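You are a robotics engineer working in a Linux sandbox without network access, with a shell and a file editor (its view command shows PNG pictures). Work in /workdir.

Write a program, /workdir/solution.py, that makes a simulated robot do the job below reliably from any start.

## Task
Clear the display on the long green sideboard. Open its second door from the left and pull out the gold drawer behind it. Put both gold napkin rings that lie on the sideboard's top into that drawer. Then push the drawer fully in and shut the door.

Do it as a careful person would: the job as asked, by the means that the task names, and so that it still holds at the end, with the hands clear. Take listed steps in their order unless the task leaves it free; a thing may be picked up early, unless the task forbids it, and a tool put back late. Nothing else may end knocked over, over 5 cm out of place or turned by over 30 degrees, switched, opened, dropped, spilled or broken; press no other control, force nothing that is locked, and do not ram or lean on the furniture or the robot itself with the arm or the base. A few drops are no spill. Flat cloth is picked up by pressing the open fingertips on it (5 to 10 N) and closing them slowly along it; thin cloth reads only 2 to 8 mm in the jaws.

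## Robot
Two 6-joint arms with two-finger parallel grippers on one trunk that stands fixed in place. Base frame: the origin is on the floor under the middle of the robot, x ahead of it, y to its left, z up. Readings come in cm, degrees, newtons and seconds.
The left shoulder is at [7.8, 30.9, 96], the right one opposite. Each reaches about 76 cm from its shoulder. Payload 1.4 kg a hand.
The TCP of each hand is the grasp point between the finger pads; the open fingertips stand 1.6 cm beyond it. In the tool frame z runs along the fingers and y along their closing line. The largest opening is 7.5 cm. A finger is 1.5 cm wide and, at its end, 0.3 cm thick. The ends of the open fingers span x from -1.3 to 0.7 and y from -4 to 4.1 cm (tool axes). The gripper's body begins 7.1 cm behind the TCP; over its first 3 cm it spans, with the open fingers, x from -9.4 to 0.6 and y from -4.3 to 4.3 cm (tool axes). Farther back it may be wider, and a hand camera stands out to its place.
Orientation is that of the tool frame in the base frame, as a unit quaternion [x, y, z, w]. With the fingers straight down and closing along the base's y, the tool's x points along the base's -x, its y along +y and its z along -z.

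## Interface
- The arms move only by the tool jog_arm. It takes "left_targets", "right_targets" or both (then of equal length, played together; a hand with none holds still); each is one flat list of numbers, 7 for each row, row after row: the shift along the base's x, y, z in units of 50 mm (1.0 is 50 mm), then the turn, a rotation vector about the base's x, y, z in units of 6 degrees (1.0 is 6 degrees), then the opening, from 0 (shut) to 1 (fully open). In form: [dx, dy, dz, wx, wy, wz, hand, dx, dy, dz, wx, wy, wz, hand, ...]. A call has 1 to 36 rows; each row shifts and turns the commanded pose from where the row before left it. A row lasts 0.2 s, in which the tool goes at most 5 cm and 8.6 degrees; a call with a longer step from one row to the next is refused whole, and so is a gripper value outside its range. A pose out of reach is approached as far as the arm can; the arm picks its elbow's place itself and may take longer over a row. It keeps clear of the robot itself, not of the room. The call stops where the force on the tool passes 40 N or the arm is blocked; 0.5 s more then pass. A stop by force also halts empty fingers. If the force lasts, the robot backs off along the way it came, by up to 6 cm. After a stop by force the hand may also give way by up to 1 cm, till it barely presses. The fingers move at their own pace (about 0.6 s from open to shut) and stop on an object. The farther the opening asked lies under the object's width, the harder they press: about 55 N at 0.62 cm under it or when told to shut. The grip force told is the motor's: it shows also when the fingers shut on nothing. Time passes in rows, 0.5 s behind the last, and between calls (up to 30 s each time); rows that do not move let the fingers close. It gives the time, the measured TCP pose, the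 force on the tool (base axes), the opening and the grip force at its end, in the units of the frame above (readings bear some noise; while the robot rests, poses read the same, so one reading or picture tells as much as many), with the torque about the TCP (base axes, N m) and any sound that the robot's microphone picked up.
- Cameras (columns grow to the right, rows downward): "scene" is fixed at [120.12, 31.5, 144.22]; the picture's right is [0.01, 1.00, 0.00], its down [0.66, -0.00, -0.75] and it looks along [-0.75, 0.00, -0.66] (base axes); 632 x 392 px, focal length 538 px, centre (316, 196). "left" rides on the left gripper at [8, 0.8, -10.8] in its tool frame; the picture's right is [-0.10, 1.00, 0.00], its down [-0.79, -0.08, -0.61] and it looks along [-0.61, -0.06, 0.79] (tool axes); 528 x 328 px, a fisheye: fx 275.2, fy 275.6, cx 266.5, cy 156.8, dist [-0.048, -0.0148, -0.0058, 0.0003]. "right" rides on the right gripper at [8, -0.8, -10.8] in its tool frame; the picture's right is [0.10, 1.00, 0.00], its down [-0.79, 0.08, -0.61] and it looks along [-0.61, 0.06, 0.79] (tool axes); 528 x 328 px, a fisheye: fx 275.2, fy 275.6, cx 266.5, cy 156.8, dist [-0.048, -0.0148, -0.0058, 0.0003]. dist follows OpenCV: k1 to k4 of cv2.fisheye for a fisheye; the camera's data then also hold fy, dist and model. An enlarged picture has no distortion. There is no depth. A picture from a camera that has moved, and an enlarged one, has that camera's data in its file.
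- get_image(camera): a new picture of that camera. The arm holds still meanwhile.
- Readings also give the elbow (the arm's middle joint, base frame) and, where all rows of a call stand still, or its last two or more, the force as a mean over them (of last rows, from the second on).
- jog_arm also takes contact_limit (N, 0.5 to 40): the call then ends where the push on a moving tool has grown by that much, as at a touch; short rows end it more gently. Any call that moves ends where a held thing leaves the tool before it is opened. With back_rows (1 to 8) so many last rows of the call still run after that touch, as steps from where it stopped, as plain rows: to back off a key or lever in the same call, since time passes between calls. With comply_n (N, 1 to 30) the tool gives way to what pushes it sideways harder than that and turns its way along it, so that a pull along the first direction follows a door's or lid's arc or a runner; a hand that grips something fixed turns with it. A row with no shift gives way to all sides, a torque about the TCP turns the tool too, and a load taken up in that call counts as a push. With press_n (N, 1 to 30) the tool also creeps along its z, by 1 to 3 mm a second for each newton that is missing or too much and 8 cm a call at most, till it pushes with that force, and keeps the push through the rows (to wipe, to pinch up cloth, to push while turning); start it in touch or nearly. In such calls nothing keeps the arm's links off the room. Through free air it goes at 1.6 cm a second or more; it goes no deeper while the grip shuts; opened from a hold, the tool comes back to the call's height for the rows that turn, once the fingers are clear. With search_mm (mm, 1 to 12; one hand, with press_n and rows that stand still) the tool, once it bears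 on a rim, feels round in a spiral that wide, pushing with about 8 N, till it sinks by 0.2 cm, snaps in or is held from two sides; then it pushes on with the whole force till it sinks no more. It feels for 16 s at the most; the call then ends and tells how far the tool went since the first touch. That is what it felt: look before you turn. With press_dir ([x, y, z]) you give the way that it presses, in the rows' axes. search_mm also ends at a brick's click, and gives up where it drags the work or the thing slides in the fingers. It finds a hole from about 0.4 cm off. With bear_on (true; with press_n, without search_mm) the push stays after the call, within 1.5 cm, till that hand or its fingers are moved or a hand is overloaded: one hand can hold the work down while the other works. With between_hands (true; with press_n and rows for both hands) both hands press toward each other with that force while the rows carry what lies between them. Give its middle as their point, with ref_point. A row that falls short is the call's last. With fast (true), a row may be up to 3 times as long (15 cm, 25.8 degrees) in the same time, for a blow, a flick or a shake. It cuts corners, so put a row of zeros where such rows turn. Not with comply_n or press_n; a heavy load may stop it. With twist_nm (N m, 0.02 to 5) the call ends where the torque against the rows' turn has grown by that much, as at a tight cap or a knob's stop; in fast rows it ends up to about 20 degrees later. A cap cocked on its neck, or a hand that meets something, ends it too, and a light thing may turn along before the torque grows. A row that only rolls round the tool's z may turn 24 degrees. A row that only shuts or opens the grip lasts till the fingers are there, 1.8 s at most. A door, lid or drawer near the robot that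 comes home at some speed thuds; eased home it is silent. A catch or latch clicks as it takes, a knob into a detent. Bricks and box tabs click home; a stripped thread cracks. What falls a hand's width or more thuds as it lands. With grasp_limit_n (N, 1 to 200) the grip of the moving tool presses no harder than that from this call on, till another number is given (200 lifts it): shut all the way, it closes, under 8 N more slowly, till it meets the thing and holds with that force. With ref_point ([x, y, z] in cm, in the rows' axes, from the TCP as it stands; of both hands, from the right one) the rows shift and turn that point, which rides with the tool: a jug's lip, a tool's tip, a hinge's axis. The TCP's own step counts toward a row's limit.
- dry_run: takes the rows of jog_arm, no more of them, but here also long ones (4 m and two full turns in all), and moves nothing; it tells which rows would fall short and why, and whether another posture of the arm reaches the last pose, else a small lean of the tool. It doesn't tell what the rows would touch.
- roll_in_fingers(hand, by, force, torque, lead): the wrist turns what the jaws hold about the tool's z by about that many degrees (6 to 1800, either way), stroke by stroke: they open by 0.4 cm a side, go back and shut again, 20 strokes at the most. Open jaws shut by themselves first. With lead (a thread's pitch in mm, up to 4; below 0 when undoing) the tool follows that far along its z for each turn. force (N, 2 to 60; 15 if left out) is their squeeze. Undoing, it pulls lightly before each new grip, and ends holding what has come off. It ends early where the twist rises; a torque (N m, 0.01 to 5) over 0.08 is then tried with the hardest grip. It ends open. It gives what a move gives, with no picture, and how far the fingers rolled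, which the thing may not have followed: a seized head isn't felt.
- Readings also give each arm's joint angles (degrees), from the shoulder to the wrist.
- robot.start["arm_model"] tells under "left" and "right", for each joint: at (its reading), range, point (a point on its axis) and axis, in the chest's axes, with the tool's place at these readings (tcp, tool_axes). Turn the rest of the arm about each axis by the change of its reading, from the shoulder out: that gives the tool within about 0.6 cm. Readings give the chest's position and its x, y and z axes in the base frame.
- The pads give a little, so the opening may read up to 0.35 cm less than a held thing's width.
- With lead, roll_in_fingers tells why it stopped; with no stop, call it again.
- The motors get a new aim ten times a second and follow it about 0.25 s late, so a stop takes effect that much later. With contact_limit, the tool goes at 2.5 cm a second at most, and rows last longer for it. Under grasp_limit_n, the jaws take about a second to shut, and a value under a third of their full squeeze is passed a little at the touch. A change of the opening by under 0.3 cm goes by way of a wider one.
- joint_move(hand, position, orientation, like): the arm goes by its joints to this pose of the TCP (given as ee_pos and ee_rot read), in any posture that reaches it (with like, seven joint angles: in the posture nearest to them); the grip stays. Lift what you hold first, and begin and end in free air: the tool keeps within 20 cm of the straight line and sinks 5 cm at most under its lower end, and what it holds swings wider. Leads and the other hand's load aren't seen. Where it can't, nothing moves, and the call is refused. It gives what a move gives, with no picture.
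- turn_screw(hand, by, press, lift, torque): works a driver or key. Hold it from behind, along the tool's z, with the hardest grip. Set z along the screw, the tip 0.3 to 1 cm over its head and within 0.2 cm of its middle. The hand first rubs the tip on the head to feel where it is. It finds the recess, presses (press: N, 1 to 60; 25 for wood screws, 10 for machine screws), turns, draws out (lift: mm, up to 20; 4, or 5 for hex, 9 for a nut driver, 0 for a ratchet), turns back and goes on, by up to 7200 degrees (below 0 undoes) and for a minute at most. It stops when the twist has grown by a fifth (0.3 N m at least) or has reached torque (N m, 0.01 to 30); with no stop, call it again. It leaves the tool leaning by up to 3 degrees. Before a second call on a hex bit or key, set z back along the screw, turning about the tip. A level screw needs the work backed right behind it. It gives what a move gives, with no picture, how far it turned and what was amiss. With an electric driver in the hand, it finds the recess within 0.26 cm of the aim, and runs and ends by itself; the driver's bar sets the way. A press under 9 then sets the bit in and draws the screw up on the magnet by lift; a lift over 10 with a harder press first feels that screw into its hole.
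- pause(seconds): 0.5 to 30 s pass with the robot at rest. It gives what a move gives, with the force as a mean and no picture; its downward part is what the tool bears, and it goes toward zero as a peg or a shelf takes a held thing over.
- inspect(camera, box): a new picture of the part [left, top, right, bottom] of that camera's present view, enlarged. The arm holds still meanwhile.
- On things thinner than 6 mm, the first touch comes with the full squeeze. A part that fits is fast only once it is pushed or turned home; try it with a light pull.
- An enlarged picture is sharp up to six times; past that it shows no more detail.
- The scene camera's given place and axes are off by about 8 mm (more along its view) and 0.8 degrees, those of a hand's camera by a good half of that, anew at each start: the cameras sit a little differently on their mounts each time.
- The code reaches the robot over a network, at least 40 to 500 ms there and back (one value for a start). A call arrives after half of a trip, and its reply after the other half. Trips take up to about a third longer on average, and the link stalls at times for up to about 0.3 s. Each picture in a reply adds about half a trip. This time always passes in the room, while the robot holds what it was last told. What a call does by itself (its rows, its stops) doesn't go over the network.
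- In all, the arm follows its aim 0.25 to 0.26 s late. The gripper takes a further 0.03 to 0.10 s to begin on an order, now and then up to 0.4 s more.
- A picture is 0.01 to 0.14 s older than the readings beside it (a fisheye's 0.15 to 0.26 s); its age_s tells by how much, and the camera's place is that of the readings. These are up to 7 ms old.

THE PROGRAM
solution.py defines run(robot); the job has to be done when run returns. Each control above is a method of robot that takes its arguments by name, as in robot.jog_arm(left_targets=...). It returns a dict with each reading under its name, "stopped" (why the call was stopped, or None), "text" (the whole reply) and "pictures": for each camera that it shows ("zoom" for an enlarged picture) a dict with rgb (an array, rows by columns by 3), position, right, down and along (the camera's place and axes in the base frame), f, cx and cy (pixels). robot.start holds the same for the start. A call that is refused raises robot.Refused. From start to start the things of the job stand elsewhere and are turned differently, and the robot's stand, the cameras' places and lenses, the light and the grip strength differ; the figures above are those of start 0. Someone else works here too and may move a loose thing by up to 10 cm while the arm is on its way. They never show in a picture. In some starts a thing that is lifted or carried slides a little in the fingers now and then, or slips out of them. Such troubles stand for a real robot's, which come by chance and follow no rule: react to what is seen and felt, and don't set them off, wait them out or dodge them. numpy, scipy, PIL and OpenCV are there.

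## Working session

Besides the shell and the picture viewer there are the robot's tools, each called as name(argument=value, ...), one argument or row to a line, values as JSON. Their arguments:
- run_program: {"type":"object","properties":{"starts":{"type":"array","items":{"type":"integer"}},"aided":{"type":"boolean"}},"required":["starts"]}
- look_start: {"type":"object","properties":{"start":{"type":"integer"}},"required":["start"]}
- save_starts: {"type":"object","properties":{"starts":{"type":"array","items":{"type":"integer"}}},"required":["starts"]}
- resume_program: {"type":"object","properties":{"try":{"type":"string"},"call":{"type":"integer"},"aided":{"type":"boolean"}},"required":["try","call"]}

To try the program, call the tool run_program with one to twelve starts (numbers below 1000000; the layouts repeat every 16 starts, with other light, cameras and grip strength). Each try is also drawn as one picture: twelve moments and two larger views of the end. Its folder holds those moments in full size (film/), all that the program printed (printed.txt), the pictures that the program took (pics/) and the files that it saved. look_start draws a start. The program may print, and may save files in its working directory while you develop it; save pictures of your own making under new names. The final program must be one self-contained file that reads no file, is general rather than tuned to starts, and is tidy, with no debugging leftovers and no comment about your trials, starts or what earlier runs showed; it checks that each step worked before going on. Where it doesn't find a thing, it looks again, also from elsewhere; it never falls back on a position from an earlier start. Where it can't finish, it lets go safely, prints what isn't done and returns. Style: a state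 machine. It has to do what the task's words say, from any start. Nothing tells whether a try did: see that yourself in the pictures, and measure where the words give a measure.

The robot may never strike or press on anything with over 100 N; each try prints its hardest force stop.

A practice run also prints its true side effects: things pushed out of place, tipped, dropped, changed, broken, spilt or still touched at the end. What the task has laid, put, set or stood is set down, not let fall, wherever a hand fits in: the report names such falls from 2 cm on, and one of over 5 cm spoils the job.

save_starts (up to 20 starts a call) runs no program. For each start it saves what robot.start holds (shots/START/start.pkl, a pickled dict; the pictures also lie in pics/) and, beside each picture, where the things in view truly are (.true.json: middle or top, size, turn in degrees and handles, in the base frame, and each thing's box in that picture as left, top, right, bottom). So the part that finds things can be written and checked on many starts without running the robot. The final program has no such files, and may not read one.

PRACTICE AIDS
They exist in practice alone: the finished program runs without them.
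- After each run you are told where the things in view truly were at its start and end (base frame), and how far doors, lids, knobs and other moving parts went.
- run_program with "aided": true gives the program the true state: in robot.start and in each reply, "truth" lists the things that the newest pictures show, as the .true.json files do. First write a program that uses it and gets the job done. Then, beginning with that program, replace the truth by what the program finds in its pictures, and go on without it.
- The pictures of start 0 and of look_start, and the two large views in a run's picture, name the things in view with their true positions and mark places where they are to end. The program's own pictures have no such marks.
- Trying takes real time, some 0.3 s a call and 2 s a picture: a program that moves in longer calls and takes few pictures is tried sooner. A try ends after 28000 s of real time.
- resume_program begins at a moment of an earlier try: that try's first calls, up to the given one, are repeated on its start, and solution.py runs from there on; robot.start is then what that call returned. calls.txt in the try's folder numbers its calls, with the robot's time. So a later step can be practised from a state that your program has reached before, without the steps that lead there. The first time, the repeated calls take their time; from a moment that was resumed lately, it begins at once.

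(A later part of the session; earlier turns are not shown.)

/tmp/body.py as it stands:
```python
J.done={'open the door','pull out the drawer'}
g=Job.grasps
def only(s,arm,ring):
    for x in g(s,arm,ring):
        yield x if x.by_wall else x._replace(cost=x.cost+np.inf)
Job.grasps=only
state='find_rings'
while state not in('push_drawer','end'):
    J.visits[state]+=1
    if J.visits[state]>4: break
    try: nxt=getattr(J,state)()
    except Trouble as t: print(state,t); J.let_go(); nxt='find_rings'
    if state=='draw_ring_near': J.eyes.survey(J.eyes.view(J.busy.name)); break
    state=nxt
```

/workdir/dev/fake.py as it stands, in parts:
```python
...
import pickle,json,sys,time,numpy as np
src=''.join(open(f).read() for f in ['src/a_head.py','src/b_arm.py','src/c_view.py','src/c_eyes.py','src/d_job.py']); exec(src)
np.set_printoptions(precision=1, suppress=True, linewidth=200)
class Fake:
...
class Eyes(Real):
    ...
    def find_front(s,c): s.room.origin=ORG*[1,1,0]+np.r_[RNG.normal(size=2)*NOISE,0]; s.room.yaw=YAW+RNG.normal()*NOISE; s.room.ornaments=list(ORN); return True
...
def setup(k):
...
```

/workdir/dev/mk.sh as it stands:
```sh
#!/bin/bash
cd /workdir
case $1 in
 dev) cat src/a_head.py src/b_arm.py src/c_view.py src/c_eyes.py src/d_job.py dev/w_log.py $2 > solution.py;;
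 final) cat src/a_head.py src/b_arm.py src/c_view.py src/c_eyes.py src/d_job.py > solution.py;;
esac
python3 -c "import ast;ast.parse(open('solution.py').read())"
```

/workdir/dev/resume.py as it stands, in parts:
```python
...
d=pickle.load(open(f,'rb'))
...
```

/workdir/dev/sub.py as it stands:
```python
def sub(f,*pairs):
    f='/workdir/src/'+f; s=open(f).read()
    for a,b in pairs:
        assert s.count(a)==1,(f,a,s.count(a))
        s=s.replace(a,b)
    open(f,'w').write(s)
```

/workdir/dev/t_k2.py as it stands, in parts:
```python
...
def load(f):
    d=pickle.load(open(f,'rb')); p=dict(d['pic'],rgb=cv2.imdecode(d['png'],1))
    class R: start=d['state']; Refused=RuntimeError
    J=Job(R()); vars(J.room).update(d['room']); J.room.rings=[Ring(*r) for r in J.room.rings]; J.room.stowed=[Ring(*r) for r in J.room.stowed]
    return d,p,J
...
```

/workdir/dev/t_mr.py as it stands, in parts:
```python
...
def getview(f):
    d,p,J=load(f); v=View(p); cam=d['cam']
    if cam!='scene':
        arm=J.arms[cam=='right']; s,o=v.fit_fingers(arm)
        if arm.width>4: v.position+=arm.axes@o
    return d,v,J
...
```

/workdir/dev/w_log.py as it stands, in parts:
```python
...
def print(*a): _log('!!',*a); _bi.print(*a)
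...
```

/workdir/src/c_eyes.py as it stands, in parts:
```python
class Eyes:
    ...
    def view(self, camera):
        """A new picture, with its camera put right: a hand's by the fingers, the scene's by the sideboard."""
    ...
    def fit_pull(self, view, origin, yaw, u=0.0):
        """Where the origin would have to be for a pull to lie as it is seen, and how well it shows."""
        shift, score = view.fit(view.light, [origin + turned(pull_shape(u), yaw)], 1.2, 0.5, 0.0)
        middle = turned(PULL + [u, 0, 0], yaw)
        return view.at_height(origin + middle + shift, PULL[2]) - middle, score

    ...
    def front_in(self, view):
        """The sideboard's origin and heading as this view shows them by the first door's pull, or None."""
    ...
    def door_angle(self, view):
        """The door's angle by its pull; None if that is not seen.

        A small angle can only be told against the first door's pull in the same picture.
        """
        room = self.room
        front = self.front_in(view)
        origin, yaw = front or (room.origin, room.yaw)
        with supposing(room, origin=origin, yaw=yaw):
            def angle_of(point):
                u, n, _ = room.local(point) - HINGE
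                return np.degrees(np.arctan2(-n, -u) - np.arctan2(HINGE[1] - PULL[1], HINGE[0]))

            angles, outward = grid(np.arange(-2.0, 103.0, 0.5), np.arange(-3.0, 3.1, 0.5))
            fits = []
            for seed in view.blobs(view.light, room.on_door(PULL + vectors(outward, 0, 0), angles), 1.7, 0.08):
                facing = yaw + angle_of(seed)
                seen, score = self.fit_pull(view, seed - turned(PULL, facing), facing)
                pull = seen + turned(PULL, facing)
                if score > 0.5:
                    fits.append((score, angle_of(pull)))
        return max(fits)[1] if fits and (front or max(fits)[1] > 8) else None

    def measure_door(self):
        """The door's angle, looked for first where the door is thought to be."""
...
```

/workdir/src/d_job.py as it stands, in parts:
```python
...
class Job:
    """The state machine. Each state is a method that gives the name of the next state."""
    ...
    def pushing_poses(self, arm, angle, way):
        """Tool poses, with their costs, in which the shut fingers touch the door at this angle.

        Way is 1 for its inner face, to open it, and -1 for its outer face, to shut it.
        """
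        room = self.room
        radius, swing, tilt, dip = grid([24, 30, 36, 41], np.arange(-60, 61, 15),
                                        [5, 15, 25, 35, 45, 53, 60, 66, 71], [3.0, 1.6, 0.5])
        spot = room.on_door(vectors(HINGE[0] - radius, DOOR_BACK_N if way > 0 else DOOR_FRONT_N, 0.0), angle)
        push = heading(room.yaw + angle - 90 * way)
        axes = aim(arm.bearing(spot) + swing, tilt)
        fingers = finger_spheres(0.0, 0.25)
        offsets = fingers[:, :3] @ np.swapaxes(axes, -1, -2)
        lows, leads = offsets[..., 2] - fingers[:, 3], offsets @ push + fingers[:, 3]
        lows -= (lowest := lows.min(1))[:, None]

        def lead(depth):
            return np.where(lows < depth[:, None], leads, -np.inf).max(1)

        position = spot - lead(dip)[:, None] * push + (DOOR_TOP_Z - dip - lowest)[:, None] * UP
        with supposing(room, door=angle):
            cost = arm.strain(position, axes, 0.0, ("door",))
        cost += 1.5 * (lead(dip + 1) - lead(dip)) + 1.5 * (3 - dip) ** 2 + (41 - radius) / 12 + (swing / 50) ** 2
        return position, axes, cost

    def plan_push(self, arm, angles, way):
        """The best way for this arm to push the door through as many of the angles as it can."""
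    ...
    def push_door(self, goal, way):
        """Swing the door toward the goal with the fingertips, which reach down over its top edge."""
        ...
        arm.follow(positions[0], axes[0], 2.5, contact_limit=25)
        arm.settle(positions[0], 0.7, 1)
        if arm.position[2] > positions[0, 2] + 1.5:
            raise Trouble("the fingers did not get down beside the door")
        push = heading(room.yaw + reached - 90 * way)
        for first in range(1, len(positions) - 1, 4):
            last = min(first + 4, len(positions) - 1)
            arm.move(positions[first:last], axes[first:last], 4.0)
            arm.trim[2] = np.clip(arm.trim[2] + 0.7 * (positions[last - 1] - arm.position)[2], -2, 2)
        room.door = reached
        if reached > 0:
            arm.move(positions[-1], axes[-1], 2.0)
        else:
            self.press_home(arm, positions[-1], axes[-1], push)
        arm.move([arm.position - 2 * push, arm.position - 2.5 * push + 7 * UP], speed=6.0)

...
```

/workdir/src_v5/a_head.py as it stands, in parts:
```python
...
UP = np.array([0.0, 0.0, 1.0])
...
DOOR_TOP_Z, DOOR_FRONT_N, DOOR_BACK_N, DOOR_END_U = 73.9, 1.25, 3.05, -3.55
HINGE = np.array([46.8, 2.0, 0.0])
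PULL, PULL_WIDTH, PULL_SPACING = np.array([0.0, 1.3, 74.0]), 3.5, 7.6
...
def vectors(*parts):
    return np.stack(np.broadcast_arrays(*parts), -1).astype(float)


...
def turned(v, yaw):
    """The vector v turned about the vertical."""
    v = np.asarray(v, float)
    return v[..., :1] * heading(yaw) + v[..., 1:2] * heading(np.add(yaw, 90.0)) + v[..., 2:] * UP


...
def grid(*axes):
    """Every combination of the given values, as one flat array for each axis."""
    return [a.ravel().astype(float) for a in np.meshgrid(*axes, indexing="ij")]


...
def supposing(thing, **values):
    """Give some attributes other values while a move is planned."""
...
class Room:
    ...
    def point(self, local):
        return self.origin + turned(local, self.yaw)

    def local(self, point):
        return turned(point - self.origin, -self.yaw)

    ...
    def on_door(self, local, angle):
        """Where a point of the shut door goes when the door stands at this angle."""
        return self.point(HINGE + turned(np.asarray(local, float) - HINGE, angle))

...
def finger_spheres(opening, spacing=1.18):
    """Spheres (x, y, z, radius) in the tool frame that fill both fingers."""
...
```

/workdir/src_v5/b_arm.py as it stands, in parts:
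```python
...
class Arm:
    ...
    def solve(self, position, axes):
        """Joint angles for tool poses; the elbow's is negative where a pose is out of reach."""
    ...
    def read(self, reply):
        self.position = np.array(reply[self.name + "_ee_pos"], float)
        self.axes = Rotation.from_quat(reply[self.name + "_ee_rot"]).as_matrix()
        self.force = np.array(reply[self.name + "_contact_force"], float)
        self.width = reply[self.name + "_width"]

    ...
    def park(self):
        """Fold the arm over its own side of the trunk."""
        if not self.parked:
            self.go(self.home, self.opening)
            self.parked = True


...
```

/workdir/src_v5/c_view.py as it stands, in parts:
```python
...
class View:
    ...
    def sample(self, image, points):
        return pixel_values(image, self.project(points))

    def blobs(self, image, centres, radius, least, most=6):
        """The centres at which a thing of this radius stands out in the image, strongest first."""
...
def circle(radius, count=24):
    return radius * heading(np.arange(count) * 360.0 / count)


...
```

View /workdir/v/a.png

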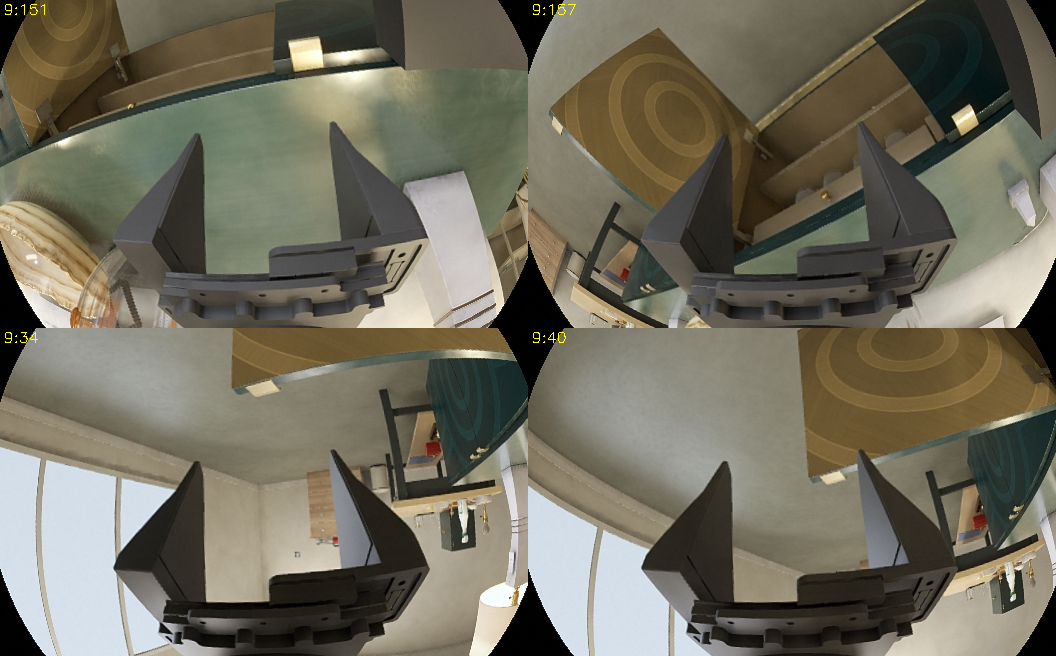

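```bash
cd /workdir && cat dev/resume.py; cat > dev/t_door3.py <<'EOF'
exec(open('dev/t_mr.py').read().split("if __name__=='__main__':\n  T=[]")[0])
F=sorted(glob.glob('runs/01[5-9]*/v*_check_door_*.pkl')+glob.glob('runs/02*/v*_check_door_*.pkl')+glob.glob('runs/03*/v*_check_door_*.pkl')); E=[]
for f in F:
    try: d,view,J=getview(f)
    except Exception as x: continue
    t=[x['now'] for x in d['alltruth'].get('second sideboard door',[])]
    if not t: continue
    self=J.eyes; room=J.room; front=self.front_in(view)
    origin,yaw=front or (room.origin,room.yaw)
    with supposing(room, origin=origin, yaw=yaw):
        def angle_of(point):
            u, n, _ = room.local(point) - HINGE
            return np.degrees(np.arctan2(-n, -u) - np.arctan2(HINGE[1] - PULL[1], HINGE[0]))
        angles, outward = grid(np.arange(-2.0, 103.0, 0.5), np.arange(-3.0, 3.1, 0.5))
        first=room.point(PULL-[PULL_SPACING,0,0]); L1=np.nanmean(view.sample(view.light,first+circle(0.6,8)))
        for seed in view.blobs(view.light, room.on_door(PULL + vectors(outward, 0, 0), angles), 1.7, 0.08):
            facing = yaw + angle_of(seed)
            seen, score = self.fit_pull(view, seed - turned(PULL, facing), facing)
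            pull = seen + turned(PULL, facing)
            L=np.nanmean(view.sample(view.light,pull+circle(0.6,8))); G=np.nanmean(view.sample(view.gold,pull+circle(0.6,8)))
            E.append((f[5:-4],t[0],angle_of(pull),score,front is not None,L-L1 if front else np.nan,np.linalg.norm((room.local(pull)-HINGE)[:2])-46.8,L-np.nanmedian(view.light),G-np.nanmedian(view.gold)))
pickle.dump(E,open('/tmp/E.pkl','wb'))
EOF
python3 dev/t_door3.py 2>/dev/null; python3 - <<'EOF'
import pickle,numpy as np
np.set_printoptions(precision=2,suppress=True,linewidth=200)
E=pickle.load(open('/tmp/E.pkl','rb')); X=np.array([e[1:] for e in E],float); ok=abs(X[:,0]-X[:,1])<np.where(X[:,0]<2,1,7)
for lo,hi in((-5,8),(8,40),(40,110)):
    m=(X[:,1]>lo)&(X[:,1]<=hi)
    print('read',lo,hi,'true n',(m&ok).sum()); g=m&ok&(X[:,2]>0.4)
    for k,n in((2,'score'),(4,'L-L1'),(5,'radial'),(6,'L'),(7,'G')): print('   ',n,np.nanpercentile(X[g,k],[0,5,25,50,95,100]))
    for e,x in zip(np.array(E,object)[m&~ok&(X[:,2]>0.42)],X[m&~ok&(X[:,2]>0.42)]): print('  FALSE',e[0],x)
EOF
```

```text
# resume.py run call body.py : builds solution.py that restores the room of that moment and runs the body
import sys,glob,pickle,os,subprocess,numpy as np
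r,n,body=sys.argv[1],int(sys.argv[2]),sys.argv[3]
f=[f for f in sorted(glob.glob(f'/workdir/runs/{r}/v*.pkl')) if int(os.path.basename(f)[1:4])<=n][-1]
d=pickle.load(open(f,'rb'))
s=f'''
from numpy import array
def run(robot):
    global _J
    _J=J=Job(_Spy(robot)); room=J.room; vars(room).update({d['room']!r})
    room.rings=[Ring(*x) for x in room.rings]; room.stowed=[Ring(*x) for x in room.stowed]
    J.eyes.scene_origin={d['scene_origin']!r}
    L,R=J.arms
    for a in J.arms: a.parked=bool(np.abs(a.joints-a.home).max()<8)
    try:
'''+''.join('        '+l for l in open(body))+'''
    except Exception: print(_tb.format_exc()[-900:])
'''
open('/tmp/extra.py','w').write(s); subprocess.run(['/workdir/dev/mk.sh','dev','/tmp/extra.py'])
read -5 8 true n 119
    score [0.43 0.47 0.73 0.89 0.97 0.97]
    L-L1 [-0.99 -0.37 -0.24 -0.15  0.17  0.19]
    radial [-1.43 -1.36 -0.23 -0.07  1.54  1.79]
    L [-0.18  0.39  0.48  0.55  1.02  1.12]
    G [0.12 0.15 0.22 0.25 0.3  0.33]
  FALSE 019_start24/v022_check_door_open [22.9   2.21  0.54  1.   -1.01 -1.79  0.04  0.23]
  FALSE 019_start32/v026_check_door_open [22.9   2.12  0.46  1.   -0.15  0.62 -0.08  0.3 ]
  FALSE 019_start39/v023_check_door_open [22.3   1.4   0.44  0.     nan -1.05 -0.07  0.28]
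  FALSE 019_start42/v023_check_door_open [22.5   2.78  0.42  1.   -0.86 -1.09  0.13  0.25]
  FALSE 019_start43/v022_check_door_open [23.3   2.13  0.54  1.   -0.8  -1.64  0.25  0.21]
  FALSE 020_start27/v023_check_door_open [23.3   2.    0.48  1.   -1.1  -1.96  0.03  0.22]
  FALSE 020_start42/v026_check_door_open [22.6   4.23  0.43  1.   -0.86 -1.16  0.19  0.26]
  FALSE 022_start10/v023_check_door_open [22.5   2.95  0.43  1.   -0.59 -1.09  0.16  0.22]
  FALSE 022_start34/v141_check_door_shut [-0.    1.13  0.68  1.    0.13 -1.5   1.23  0.15]
  FALSE 022_start42/v023_check_door_open [22.7   2.9   0.42  1.   -0.89 -1.12  0.1   0.26]
  FALSE 023_start42/v023_check_door_open [22.8   2.95  0.43  1.   -0.87 -1.12  0.12  0.25]
  FALSE 024_start10/v023_check_door_open [22.4   2.77  0.43  1.   -0.68 -1.11  0.16  0.22]
  FALSE 027_start64/v026_check_door_open [23.    1.5   0.57  0.     nan -1.74  0.    0.22]
  FALSE 027_start64/v026_check_door_open [23.    1.39  0.47  0.     nan -0.26 -0.14  0.27]
  FALSE 027_start65/v026_check_door_open [23.4   2.01  0.5   1.   -0.96 -3.1  -0.    0.21]
  FALSE 027_start65/v026_check_door_open [23.4   1.87  0.43  1.   -1.08 -0.81 -0.13  0.24]
  FALSE 027_start66/v150_check_door_shut [-0.    1.04  0.65  1.    0.1  -1.41  1.13  0.12]
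  FALSE 027_start68/v026_check_door_open [23.    2.61  0.43  1.   -0.79 -3.32  0.18  0.23]
  FALSE 027_start69/v026_check_door_open [23.    2.29  0.51  1.   -0.97 -3.31  0.03  0.24]
  FALSE 027_start70/v025_check_door_open [22.3   2.15  0.46  1.   -1.11 -0.97 -0.07  0.24]
  FALSE 027_start72/v022_check_door_open [22.8   2.04  0.46  1.   -1.02 -1.83 -0.08  0.24]
  FALSE 027_start76/v022_check_door_open [22.9   2.09  0.45  1.   -1.14 -1.57 -0.07  0.26]
  FALSE 027_start77/v023_check_door_open [23.    2.77  0.46  0.     nan -1.46  0.01  0.27]
  FALSE 027_start78/v025_check_door_open [23.4   2.2   0.5   1.   -1.05 -1.59 -0.01  0.25]
  FALSE 027_start78/v025_check_door_open [23.4   2.06  0.42  1.   -1.26  0.48 -0.22  0.27]
  FALSE 030_start123/v025_check_door_open [23.5   1.81  0.47  1.   -1.04 -1.97  0.09  0.23]
  FALSE 030_start3022/v025_check_door_open [23.3   1.87  0.55  1.   -1.04 -1.48  0.01  0.23]
  FALSE 030_start3022/v025_check_door_open [23.3   1.87  0.54  1.   -1.04 -1.53  0.01  0.23]
  FALSE 033_start130090/v023_check_door_open [22.3   2.94  0.44  1.   -0.75 -1.06  0.13  0.19]
  FALSE 033_start751021/v022_check_door_open [22.8   2.91  0.47  0.     nan -1.15  0.04  0.27]
  FALSE 034_start751021/v022_check_door_open [22.9   2.89  0.5   0.     nan -1.22  0.05  0.27]
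  FALSE 035_start1/v026_check_door_open [23.    1.99  0.47  1.   -1.18 -2.16 -0.16  0.23]
  FALSE 035_start2/v204_check_door_shut [86.8   0.26  0.82  1.    0.03 -1.31  0.88  0.23]
  FALSE 035_start2/v204_check_door_shut [86.8  -0.05  0.76  1.   -0.01 -1.3   0.84  0.27]
  FALSE 035_start2/v204_check_door_shut [86.8   1.05  0.66  1.    0.1  -1.35  0.95  0.11]
  FALSE 035_start751021/v022_check_door_open [22.8   2.89  0.47  0.     nan -1.24  0.06  0.26]
  FALSE 035_start8/v023_check_door_open [23.1   2.16  0.49  1.   -1.04 -1.71  0.01  0.23]
  FALSE 036_start0/v026_check_door_open [23.    1.44  0.5   0.     nan -1.75 -0.05  0.2 ]
  FALSE 036_start0/v026_check_door_open [23.    1.21  0.43  0.     nan  0.97 -0.25  0.22]
  FALSE 036_start751021/v022_check_door_open [22.9   2.8   0.49  0.     nan -1.12  0.05  0.27]
  FALSE 036_start9/v157_check_door_shut [84.9   1.74  0.6   1.   -0.68 -0.04  0.16  0.13]
  FALSE 036_start9/v157_check_door_shut [84.9   1.9   0.46  1.   -0.66 -2.64  0.18  0.13]
  FALSE 036_start9/v157_check_door_shut [84.9   1.7   0.53  1.   -0.95  1.66 -0.11  0.23]
  FALSE 036_start9/v178_check_door_shut [84.9   1.78  0.6   1.   -0.66 -0.09  0.16  0.14]
  FALSE 036_start9/v178_check_door_shut [84.9   2.02  0.45  1.   -0.64 -2.83  0.18  0.13]
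  FALSE 036_start9/v178_check_door_shut [84.9   1.79  0.54  1.   -0.9   1.68 -0.07  0.19]
  FALSE 036_start9/v198_check_door_shut [84.9   1.74  0.61  1.   -0.67  0.02  0.16  0.13]
  FALSE 036_start9/v198_check_door_shut [84.9   1.93  0.46  1.   -0.65 -2.66  0.17  0.13]
  FALSE 036_start9/v198_check_door_shut [84.9   1.79  0.53  1.   -0.91  1.81 -0.09  0.21]
  FALSE 036_start9/v219_check_door_shut [84.9   1.94  0.6   1.   -0.66 -0.02  0.16  0.13]
  FALSE 036_start9/v219_check_door_shut [84.9   2.05  0.45  1.   -0.64 -2.64  0.18  0.13]
  FALSE 036_start9/v219_check_door_shut [84.9   1.88  0.53  1.   -0.92  1.74 -0.1   0.2 ]
  FALSE 036_start9/v239_check_door_shut [84.9   1.91  0.61  1.   -0.67 -0.01  0.15  0.14]
  FALSE 036_start9/v239_check_door_shut [84.9   2.07  0.46  1.   -0.64 -2.54  0.18  0.13]
  FALSE 036_start9/v239_check_door_shut [84.9   1.91  0.53  1.   -0.95  1.78 -0.13  0.2 ]
  FALSE 036_start9/v260_check_door_shut [84.9   1.91  0.61  1.   -0.67  0.01  0.15  0.13]
  FALSE 036_start9/v260_check_door_shut [84.9   1.99  0.46  1.   -0.65 -2.44  0.18  0.13]
  FALSE 036_start9/v260_check_door_shut [84.9   1.87  0.54  1.   -0.93  1.84 -0.11  0.19]
read 8 40 true n 168
    score [0.41 0.47 0.88 0.91 0.94 0.94]
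    L-L1 [-0.79 -0.63 -0.02  0.03  0.26  0.94]
    radial [-2.21 -1.91 -0.82 -0.24  1.41  3.26]
    L [0.24 0.45 1.   1.05 1.17 1.2 ]
    G [0.03 0.06 0.16 0.21 0.28 0.31]
read 40 110 true n 173
    score [0.4  0.43 0.51 0.61 0.72 0.75]
    L-L1 [-0.23 -0.22 -0.11 -0.06 -0.05 -0.05]
    radial [-3.46 -2.95 -1.4  -0.66  1.66  2.47]
    L [0.17 0.41 0.56 0.6  0.77 0.83]
    G [-0.21 -0.12  0.05  0.09  0.23  0.23]
  FALSE 027_start72/v043_check_door_open [ 88.6  102.55   0.47   0.      nan   1.54   0.37  -0.01]
```

```bash
cd /workdir && cat > /tmp/e.py <<'EOF'
exec(open('dev/sub.py').read())
sub('c_eyes.py',
('''        A small angle can only be told against the first door's pull in the same picture.
''','''        A small angle can only be told against the first door's pull in the same picture, and both shine alike.
'''),
('''            angles, outward = grid(np.arange(-2.0, 103.0, 0.5), np.arange(-3.0, 3.1, 0.5))
''','''            def shine(point):
                return view.sample(view.light, point + circle(0.6, 8)).mean()

            dull = shine(room.point(PULL - [PULL_SPACING, 0, 0])) - 0.5 if front else -np.inf
            angles, outward = grid(np.arange(-2.0, 103.0, 0.5), np.arange(-3.0, 3.1, 0.5))
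'''),
('''                if score > 0.5:
                    fits.append((score, angle_of(pull)))
''','''                if score > 0.5 and (angle_of(pull) > 8 or shine(pull) > dull):
                    fits.append((score, angle_of(pull)))
'''))
EOF
python3 /tmp/e.py; python3 dev/t_door.py | grep -v "true 8[0-9].. err nan"
cat > /tmp/body.py <<'EOF'
room.door=87.9; room.drawer=0.0; room.rings=[]; room.stowed=[]; room.coasters=[]; J.busy=L
J.deeper=0.8
J.push_door(55.0,-1)
print('seen',J.eyes.measure_door())
EOF
python3 dev/resume.py 036_start9 132 /tmp/body.py; sed -n 128,136p runs/036_start9/calls.txt | cut -c1-100
```

```text
54 ref 51 none 3 sd 0.07 [0.2  0.19 0.16 0.15 0.15 0.15 0.14 0.13 0.12]
51 ref 41 none 0 sd 1.50 [4.49 4.48 4.43 4.39 4.15 1.53 1.53 1.38 1.38]
96 ref 20 none 34 sd 2.64 [5.73 5.13 5.09 4.55 4.48 4.47 4.47 4.45 4.44]
022_start41/v140_check_door_shut true -0.0 err nan False [ -8.07  -2.35 100.89]
034_start9/v276_check_door_shut true 87.9 err -5.1 False [  2.02 -24.51 100.18]
034_start9/v317_check_door_shut true -0.0 err nan False [ -8.07  -3.18 101.89]
035_start9/v205_check_door_shut true 85.9 err -5.1 False [  1.52 -23.95 100.38]
035_start9/v227_check_door_shut true 80.8 err -5.7 False [ -8.41  -5.68 102.37]
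035_start9/v243_check_door_shut true -0.0 err nan False [ -8.44  -3.24 102.3 ]
128 218.7 s jog_arm
129 219.5 s jog_arm
130 220.6 s pause
131 220.7 s get_image
132 222.1 s jog_arm
133 229.0 s jog_arm
134 230.0 s jog_arm
135 233.1 s jog_arm
136 233.9 s jog_arm
```

resume_program(
  try="036_start9",
  call=132,
  aided=true,
)

```text
start 9: the program ran to its end; ended at 255 s after 11 calls; force stops 0; side effects: none; picture: runs/037_start9/film.png
truly, at the start (base frame, cm): second sideboard door middle [52.3, 46.7, 48.4], turned to 0.0 degrees (shut 0.0, open 100.0); napkin ring middle [35.1, 61.0, 77.2], turned 141.0 degrees; napkin ring middle [26.6, 64.3, 77.2], turned 42.0 degrees; small marble obelisk middle [17.2, 67.0, 80.5], turned 0.0 degrees; left marble lamp middle [4.8, 71.2, 114.3], turned 0.0 degrees
truly, at the end (base frame, cm): second sideboard door middle [62.4, 26.4, 48.4], turned to 54.8 degrees (shut 0.0, open 100.0); coaster drawer middle [50.9, 69.8, 64.8], slid to -0.0 (shut 0.0, open 28.0)
truly, parts that move: second sideboard door turns from 0 (shut) to 100 (open) degrees: 0 at the start, 0 to 89 on the way, 54.8 at the end; first sideboard door turns from 0 (shut) to 108 (open) degrees: 0 at the start, 0 to 0 on the way, 0 at the end; third sideboard door turns from 0 (shut) to 100 (open) degrees: 0 at the start, 0 to 0 on the way, 0 at the end; coaster drawer slides from 0 (shut) to 280 (open) mm: -0 at the start, -0 to -0 on the way, -0 at the end
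seen 55.15702934317038
```

```bash
cd /workdir && cut -c1-140 runs/037_start9/log.txt; cat > dev/t_chain.py <<'EOF'
import sys; A=sys.argv[1:]; sys.argv=sys.argv[:1]
exec(open('dev/fake.py').read().split("if __name__=='__main__'")[0])
for a in A:
    k,door=map(int,a.split(':'))
    st=setup(k); J=Job(Fake(st)); J.eyes.find_front('scene'); room=J.room; room.door=door; arm=J.arms[0]
    for x in J.arms[::-1]: x.park()
    count=max(2,int(door/4.5)+1)
    for margin in (6,3,1,-1):
        angles=np.linspace(door+margin,0,count+1); P,X,c=J.plan_push(arm,angles,-1)
        if len(P)>1: break
    f=finger_spheres(0.0,0.25)
    print(k,door,'margin',margin,' | '.join('%.0f: r%.0f t%.0f d%.1f e%.0f'%(an,np.linalg.norm((room.local(p)-HINGE)[:2]),np.degrees(np.arccos(-x[2,2])),DOOR_TOP_Z-((p+f[:,:3]@x.T)[:,2]-f[:,3]).min(),arm.solve(p,x)[2]) for an,p,x in list(zip(angles,P,X))[:6]))
EOF
python3 dev/t_chain.py 9:90 9:88 9:86 9:84 9:82 0:83 0:82 0:80
```

```text
  #1 228s l n=16 [ 49.2 -21.9  81.2] lag [0.5 0.1 1.5] F [-15.   3.   5.] w 0.0 t72 e25 
  #2 229s l n=2 [ 48.9 -21.9  80.3] lag [0.6 0.1 1.9] F [-6.  2.  3.] w 0.0 t72 e28 
  #3 230s l n=1 [ 48.8 -22.   79.7] lag [0.6 0.1 1.9] F [1. 0. 2.] w 0.0 t72 e28 
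  #4 233s l n=13 [ 48.7 -22.1  73.3] lag [ 0.5 -0.   1.4] F [-7.  1.  5.] w 0.0 t71 e16 
  #5 239s l n=27 [ 38.7 -37.1  73.5] lag [2.5 0.9 2.4] F [-6.  4.  4.] w 0.0 t50 e30 
  #6 245s l n=27 [ 30.4 -30.2  69.6] lag [ 0.2  0.2 -0.1] F [-1.  1. -0.] w 0.0 t25 e37 
  #7 249s l n=16 [ 24.8 -32.8  71.1] lag [ 0.4  0.1 -0.2] F [ 2. -1. -1.] w 0.0 t15 e39 
  #8 251s l n=8 [ 26.2 -34.1  76.6] lag [-0.   0.2 -1. ] F [ 6. -2. -3.] w 0.0 t14 e15 
  #9 254s l n=5 [ 18.  -35.1  90.9] lag [ 0.9 -0.2  0.5] F [-1.  2. -2.] w 7.49 t12 e38 
 -- door_angle #11 55.15702934317038 [54.8, -0.0]
!! seen 55.15702934317038
9 90 margin 1 91: r24 t71 d0.5 e18 | 87: r30 t66 d0.5 e26 | 82: r36 t60 d0.5 e31 | 78: r30 t53 d1.6 e26 | 74: r36 t45 d1.6 e31 | 69: r30 t45 d3.0 e33
9 88 margin 3 91: r24 t71 d0.5 e18 | 86: r30 t66 d0.5 e27 | 82: r36 t60 d0.5 e33 | 77: r36 t53 d1.6 e28 | 73: r41 t45 d1.6 e33 | 68: r41 t35 d1.6 e33
9 86 margin 6 92: r24 t71 d0.5 e11 | 87: r30 t66 d0.5 e22 | 83: r36 t60 d0.5 e28 | 78: r36 t53 d1.6 e22 | 74: r41 t45 d1.6 e29 | 69: r41 t35 d1.6 e28
9 84 margin 6 90: r24 t66 d0.5 e16 | 85: r30 t60 d0.5 e22 | 81: r30 t60 d1.6 e25 | 76: r41 t53 d1.6 e32 | 71: r41 t45 d3.0 e31 | 66: r41 t35 d3.0 e35
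9 82 margin 6 88: r24 t66 d0.5 e26 | 83: r30 t60 d0.5 e32 | 79: r36 t60 d1.6 e31 | 74: r41 t53 d1.6 e41 | 69: r41 t45 d3.0 e39 | 65: r41 t35 d3.0 e42
0 83 margin 1 84: r41 t71 d0.5 e10 | 80: r36 t60 d0.5 e25 | 75: r41 t53 d1.6 e26 | 71: r41 t45 d1.6 e35 | 66: r41 t35 d1.6 e33 | 62: r36 t35 d3.0 e32
0 82 margin 1 83: r41 t71 d0.5 e21 | 79: r36 t60 d0.5 e30 | 74: r41 t53 d1.6 e32 | 70: r41 t45 d1.6 e39 | 66: r41 t35 d1.6 e37 | 61: r36 t35 d3.0 e35
0 80 margin 3 83: r41 t71 d0.5 e21 | 78: r36 t60 d0.5 e32 | 74: r41 t53 d1.6 e34 | 69: r36 t45 d1.6 e33 | 65: r41 t35 d3.0 e34 | 60: r36 t35 d3.0 e40
```

```bash
cd /workdir && cat > /tmp/e.py <<'EOF'
exec(open('dev/sub.py').read())
sub('d_job.py',
('''        Way is 1 for its inner face, to open it, and -1 for its outer face, to shut it.
''','''        Way is 1 for its inner face, to open it, and -1 for its outer face, to shut it. Fingertips
        that barely reach down over the edge also bear on it lightly, or they would slide over.
'''),
('''        return position, axes, cost

    def plan_push''','''        return position - 0.8 * (dip < 1)[:, None] * UP, axes, cost

    def plan_push'''),
('''            arm.trim[2] = np.clip(arm.trim[2] + 0.7 * (positions[last - 1] - arm.position)[2], -2, 2)
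''','''            sag = np.clip((positions[last - 1] - arm.position)[2], -1.0, 2.0)
            arm.trim[2] = np.clip(arm.trim[2] + 0.7 * sag, -2, 2)
'''))
EOF
python3 /tmp/e.py
cat > /tmp/body.py <<'EOF'
room.door=87.9; room.drawer=0.0; room.rings=[]; room.stowed=[]; room.coasters=[]; J.busy=L
st='shut_door'
for _ in range(8):
    if st!='end': st=getattr(J,st)()
print(J.done)
EOF
python3 dev/resume.py 036_start9 132 /tmp/body.py
```

```text
(no output)
```

resume_program(
  try="036_start9",
  call=132,
  aided=true,
)

```text
start 9: the program ran to its end; ended at 281 s after 20 calls; force stops 0; side effects: none; picture: runs/038_start9/film.png
truly, at the start (base frame, cm): second sideboard door middle [52.3, 46.7, 48.4], turned to 0.0 degrees (shut 0.0, open 100.0); napkin ring middle [35.1, 61.0, 77.2], turned 141.0 degrees; napkin ring middle [26.6, 64.3, 77.2], turned 42.0 degrees; small marble obelisk middle [17.2, 67.0, 80.5], turned 0.0 degrees; left marble lamp middle [4.8, 71.2, 114.3], turned 0.0 degrees
truly, at the end (base frame, cm): second sideboard door middle [52.3, 46.7, 48.4], turned to -0.0 degrees (shut 0.0, open 100.0); small marble obelisk middle [17.2, 67.0, 80.5], turned 0.0 degrees; left marble lamp middle [4.8, 71.2, 114.3], turned 0.0 degrees; left lamp price tag middle [10.5, 71.2, 111.6], turned to -0.0 degrees (shut -2.0, open 150.0); tall glass vase middle [55.1, 74.3, 97.1], turned 0.0 degrees
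truly, parts that move: second sideboard door turns from 0 (shut) to 100 (open) degrees: 0 at the start, 0 to 88.9 on the way, -0 at the end; coaster drawer slides from 0 (shut) to 280 (open) mm: -0 at the start, -0 to -0 on the way, -0 at the end; third sideboard door turns from 0 (shut) to 100 (open) degrees: 0 at the start, 0 to 0 on the way, 0 at the end; first sideboard door turns from 0 (shut) to 108 (open) degrees: 0 at the start, 0 to 0 on the way, 0 at the end; napkin drawer slides from 0 (shut) to 280 (open) mm: 0 at the start, 0 to 0 on the way, 0 at the end; left lamp price tag turns from -2 (shut) to 150 (open) degrees: -0 at the start, -0 to -0 on the way, -0 at the end
{'shut the door'}
```

```bash
cd /workdir && cut -c1-140 runs/038_start9/log.txt
```

```text
== shut_door #0
  #1 229s l n=16 [ 49.3 -21.9  81.2] lag [0.5 0.1 1.5] F [-17.   3.   5.] w 0.0 t73 e25 
  #2 230s l n=2 [ 48.9 -22.   80.5] lag [0.6 0.1 2.1] F [ 8. -1. -1.] w 0.0 t73 e29 
  #3 231s l n=1 [ 48.7 -21.9  79.1] lag [0.5 0.2 1.4] F [-13.   1.   3.] w 0.0 t72 e28 
  #4 232s l n=1 [ 48.6 -22.1  79.2] lag [0.4 0.1 1. ] F [ 4.  1. -1.] w 0.0 t72 e28 
  #5 235s l n=13 [ 48.5 -22.1  73.4] lag [0.3 0.1 1.2] F [-7.  2.  4.] w 0.0 t71 e18 
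  #6 241s l n=28 [ 37.5 -37.6  73.3] lag [1.3 0.4 1. ] F [ 7. -2. -0.] w 0.0 t48 e32 
  #7 247s l n=27 [ 27.6 -29.4  71.5] lag [ 0.1 -0.4  0.1] F [ 6. -3. -2.] w 0.0 t25 e54 
  #8 253s l n=27 [ 14.6 -24.3  72.4] lag [ 0.2 -0.1  0.3] F [ 4. -2. -2.] w 0.0 t5 e76 
  #9 257s l n=17 [  8.2 -13.4  72.7] lag [ 0.2 -0.3  0.5] F [ 3. -0. -2.] w 0.0 t5 e102 
  #10 260s l n=12 [ 5.8 -4.6 72.5] lag [ 0.2 -0.3  0.5] F [ 1. -0. -2.] w 0.0 t5 e106 
  #11 265s l n=21 [ 5.6 -1.7 72.9] lag [ 0.4 -0.2  0.9] F [-1. -1.  1.] w 0.0 t6 e104 ['heard: click']
  #12 267s l n=8 [ 5.7 -0.7 72.9] lag [ 0.4 -0.3  0.9] F [-2. -2. -0.] w 0.0 t6 e103 
  #13 269s l n=6 [ 5.6  0.1 72.9] lag [ 0.3 -0.2  0.9] F [-2. -1.  2.] w 0.0 t6 e102 
  #14 270s l n=6 [ 5.6  0.5 73. ] lag [ 0.3 -0.7  1. ] F [-2. -3.  2.] w 0.0 t5 e101 
  #15 272s l n=6 [ 5.5  0.5 73.1] lag [ 0.3 -1.4  1. ] F [-2. -5.  2.] w 0.0 t5 e100 
  #16 275s l n=9 [ 5.  -2.5 79.9] lag [ 0.  -0.3  0.3] F [-1.  1. -3.] w 0.0 t5 e102 
   end shut_door cpu 3.2 door 0.0 drawer 0.0 true [-0.0, -0.0]
== check_door_shut #16
  #17 277s l n=7 [ -4.9 -10.3  97.2] lag [ 0.3 -0.2  0.3] F [ 0.  1. -2.] w 0.0 t2 e101 
  #18 280s l n=11 [-3.6  0.1 91.8] lag [ 0.4 -0.2  1. ] F [-0. -1.  2.] w 7.49 t1 e103 
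 -- door_angle #20 -0.07823327762711342 [-0.0, -0.0]
   end check_door_shut cpu 0.3 door 0.0 drawer 0.0 true [-0.0, -0.0]
!! {'shut the door'}
```

```bash
cd /workdir && dev/mk.sh final && awk 'length>120{print FILENAME": "FNR}' solution.py; wc -l solution.py; python3 - <<'EOF'
import ast,re
s=open('solution.py').read(); t=ast.parse(s)
names=[n.name for n in ast.walk(t) if isinstance(n,(ast.FunctionDef,ast.ClassDef))]
names+=[x.id for n in t.body if isinstance(n,ast.Assign) for tg in n.targets for x in ast.walk(tg) if isinstance(x,ast.Name)]
print('unused:',[n for n in names if len(re.findall(r'\b'+n+r'\b',s))<2])
print('words:',re.findall(r'(?i)truth|debug|trial|layout|open\(|pickle',s))
EOF
python3 dev/fake.py 0 9 10 13 | cut -c1-150; cp solution.py dev/final_3.py; python3 -c "
print([16*(12000+977*i)+k for i,k in enumerate([9,0,10,13,1,2,3,4,5,8,9,11])])
print([16*(30000+1231*i)+k for i,k in enumerate([6,7,12,14,15,10,0,9,13,2,3,8])])"
```

```text
1601 solution.py
unused: []
words: ['open(', 'open(']
start 0 The job is done.
start 9 The job is done.
start 10 The job is done.
start 13 The job is done.
[192009, 207632, 223274, 238909, 254529, 270162, 285795, 301428, 317061, 332696, 348329, 363963]
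[480006, 499703, 519404, 539102, 558799, 578490, 598176, 617881, 637581, 657266, 676963, 696664]
```

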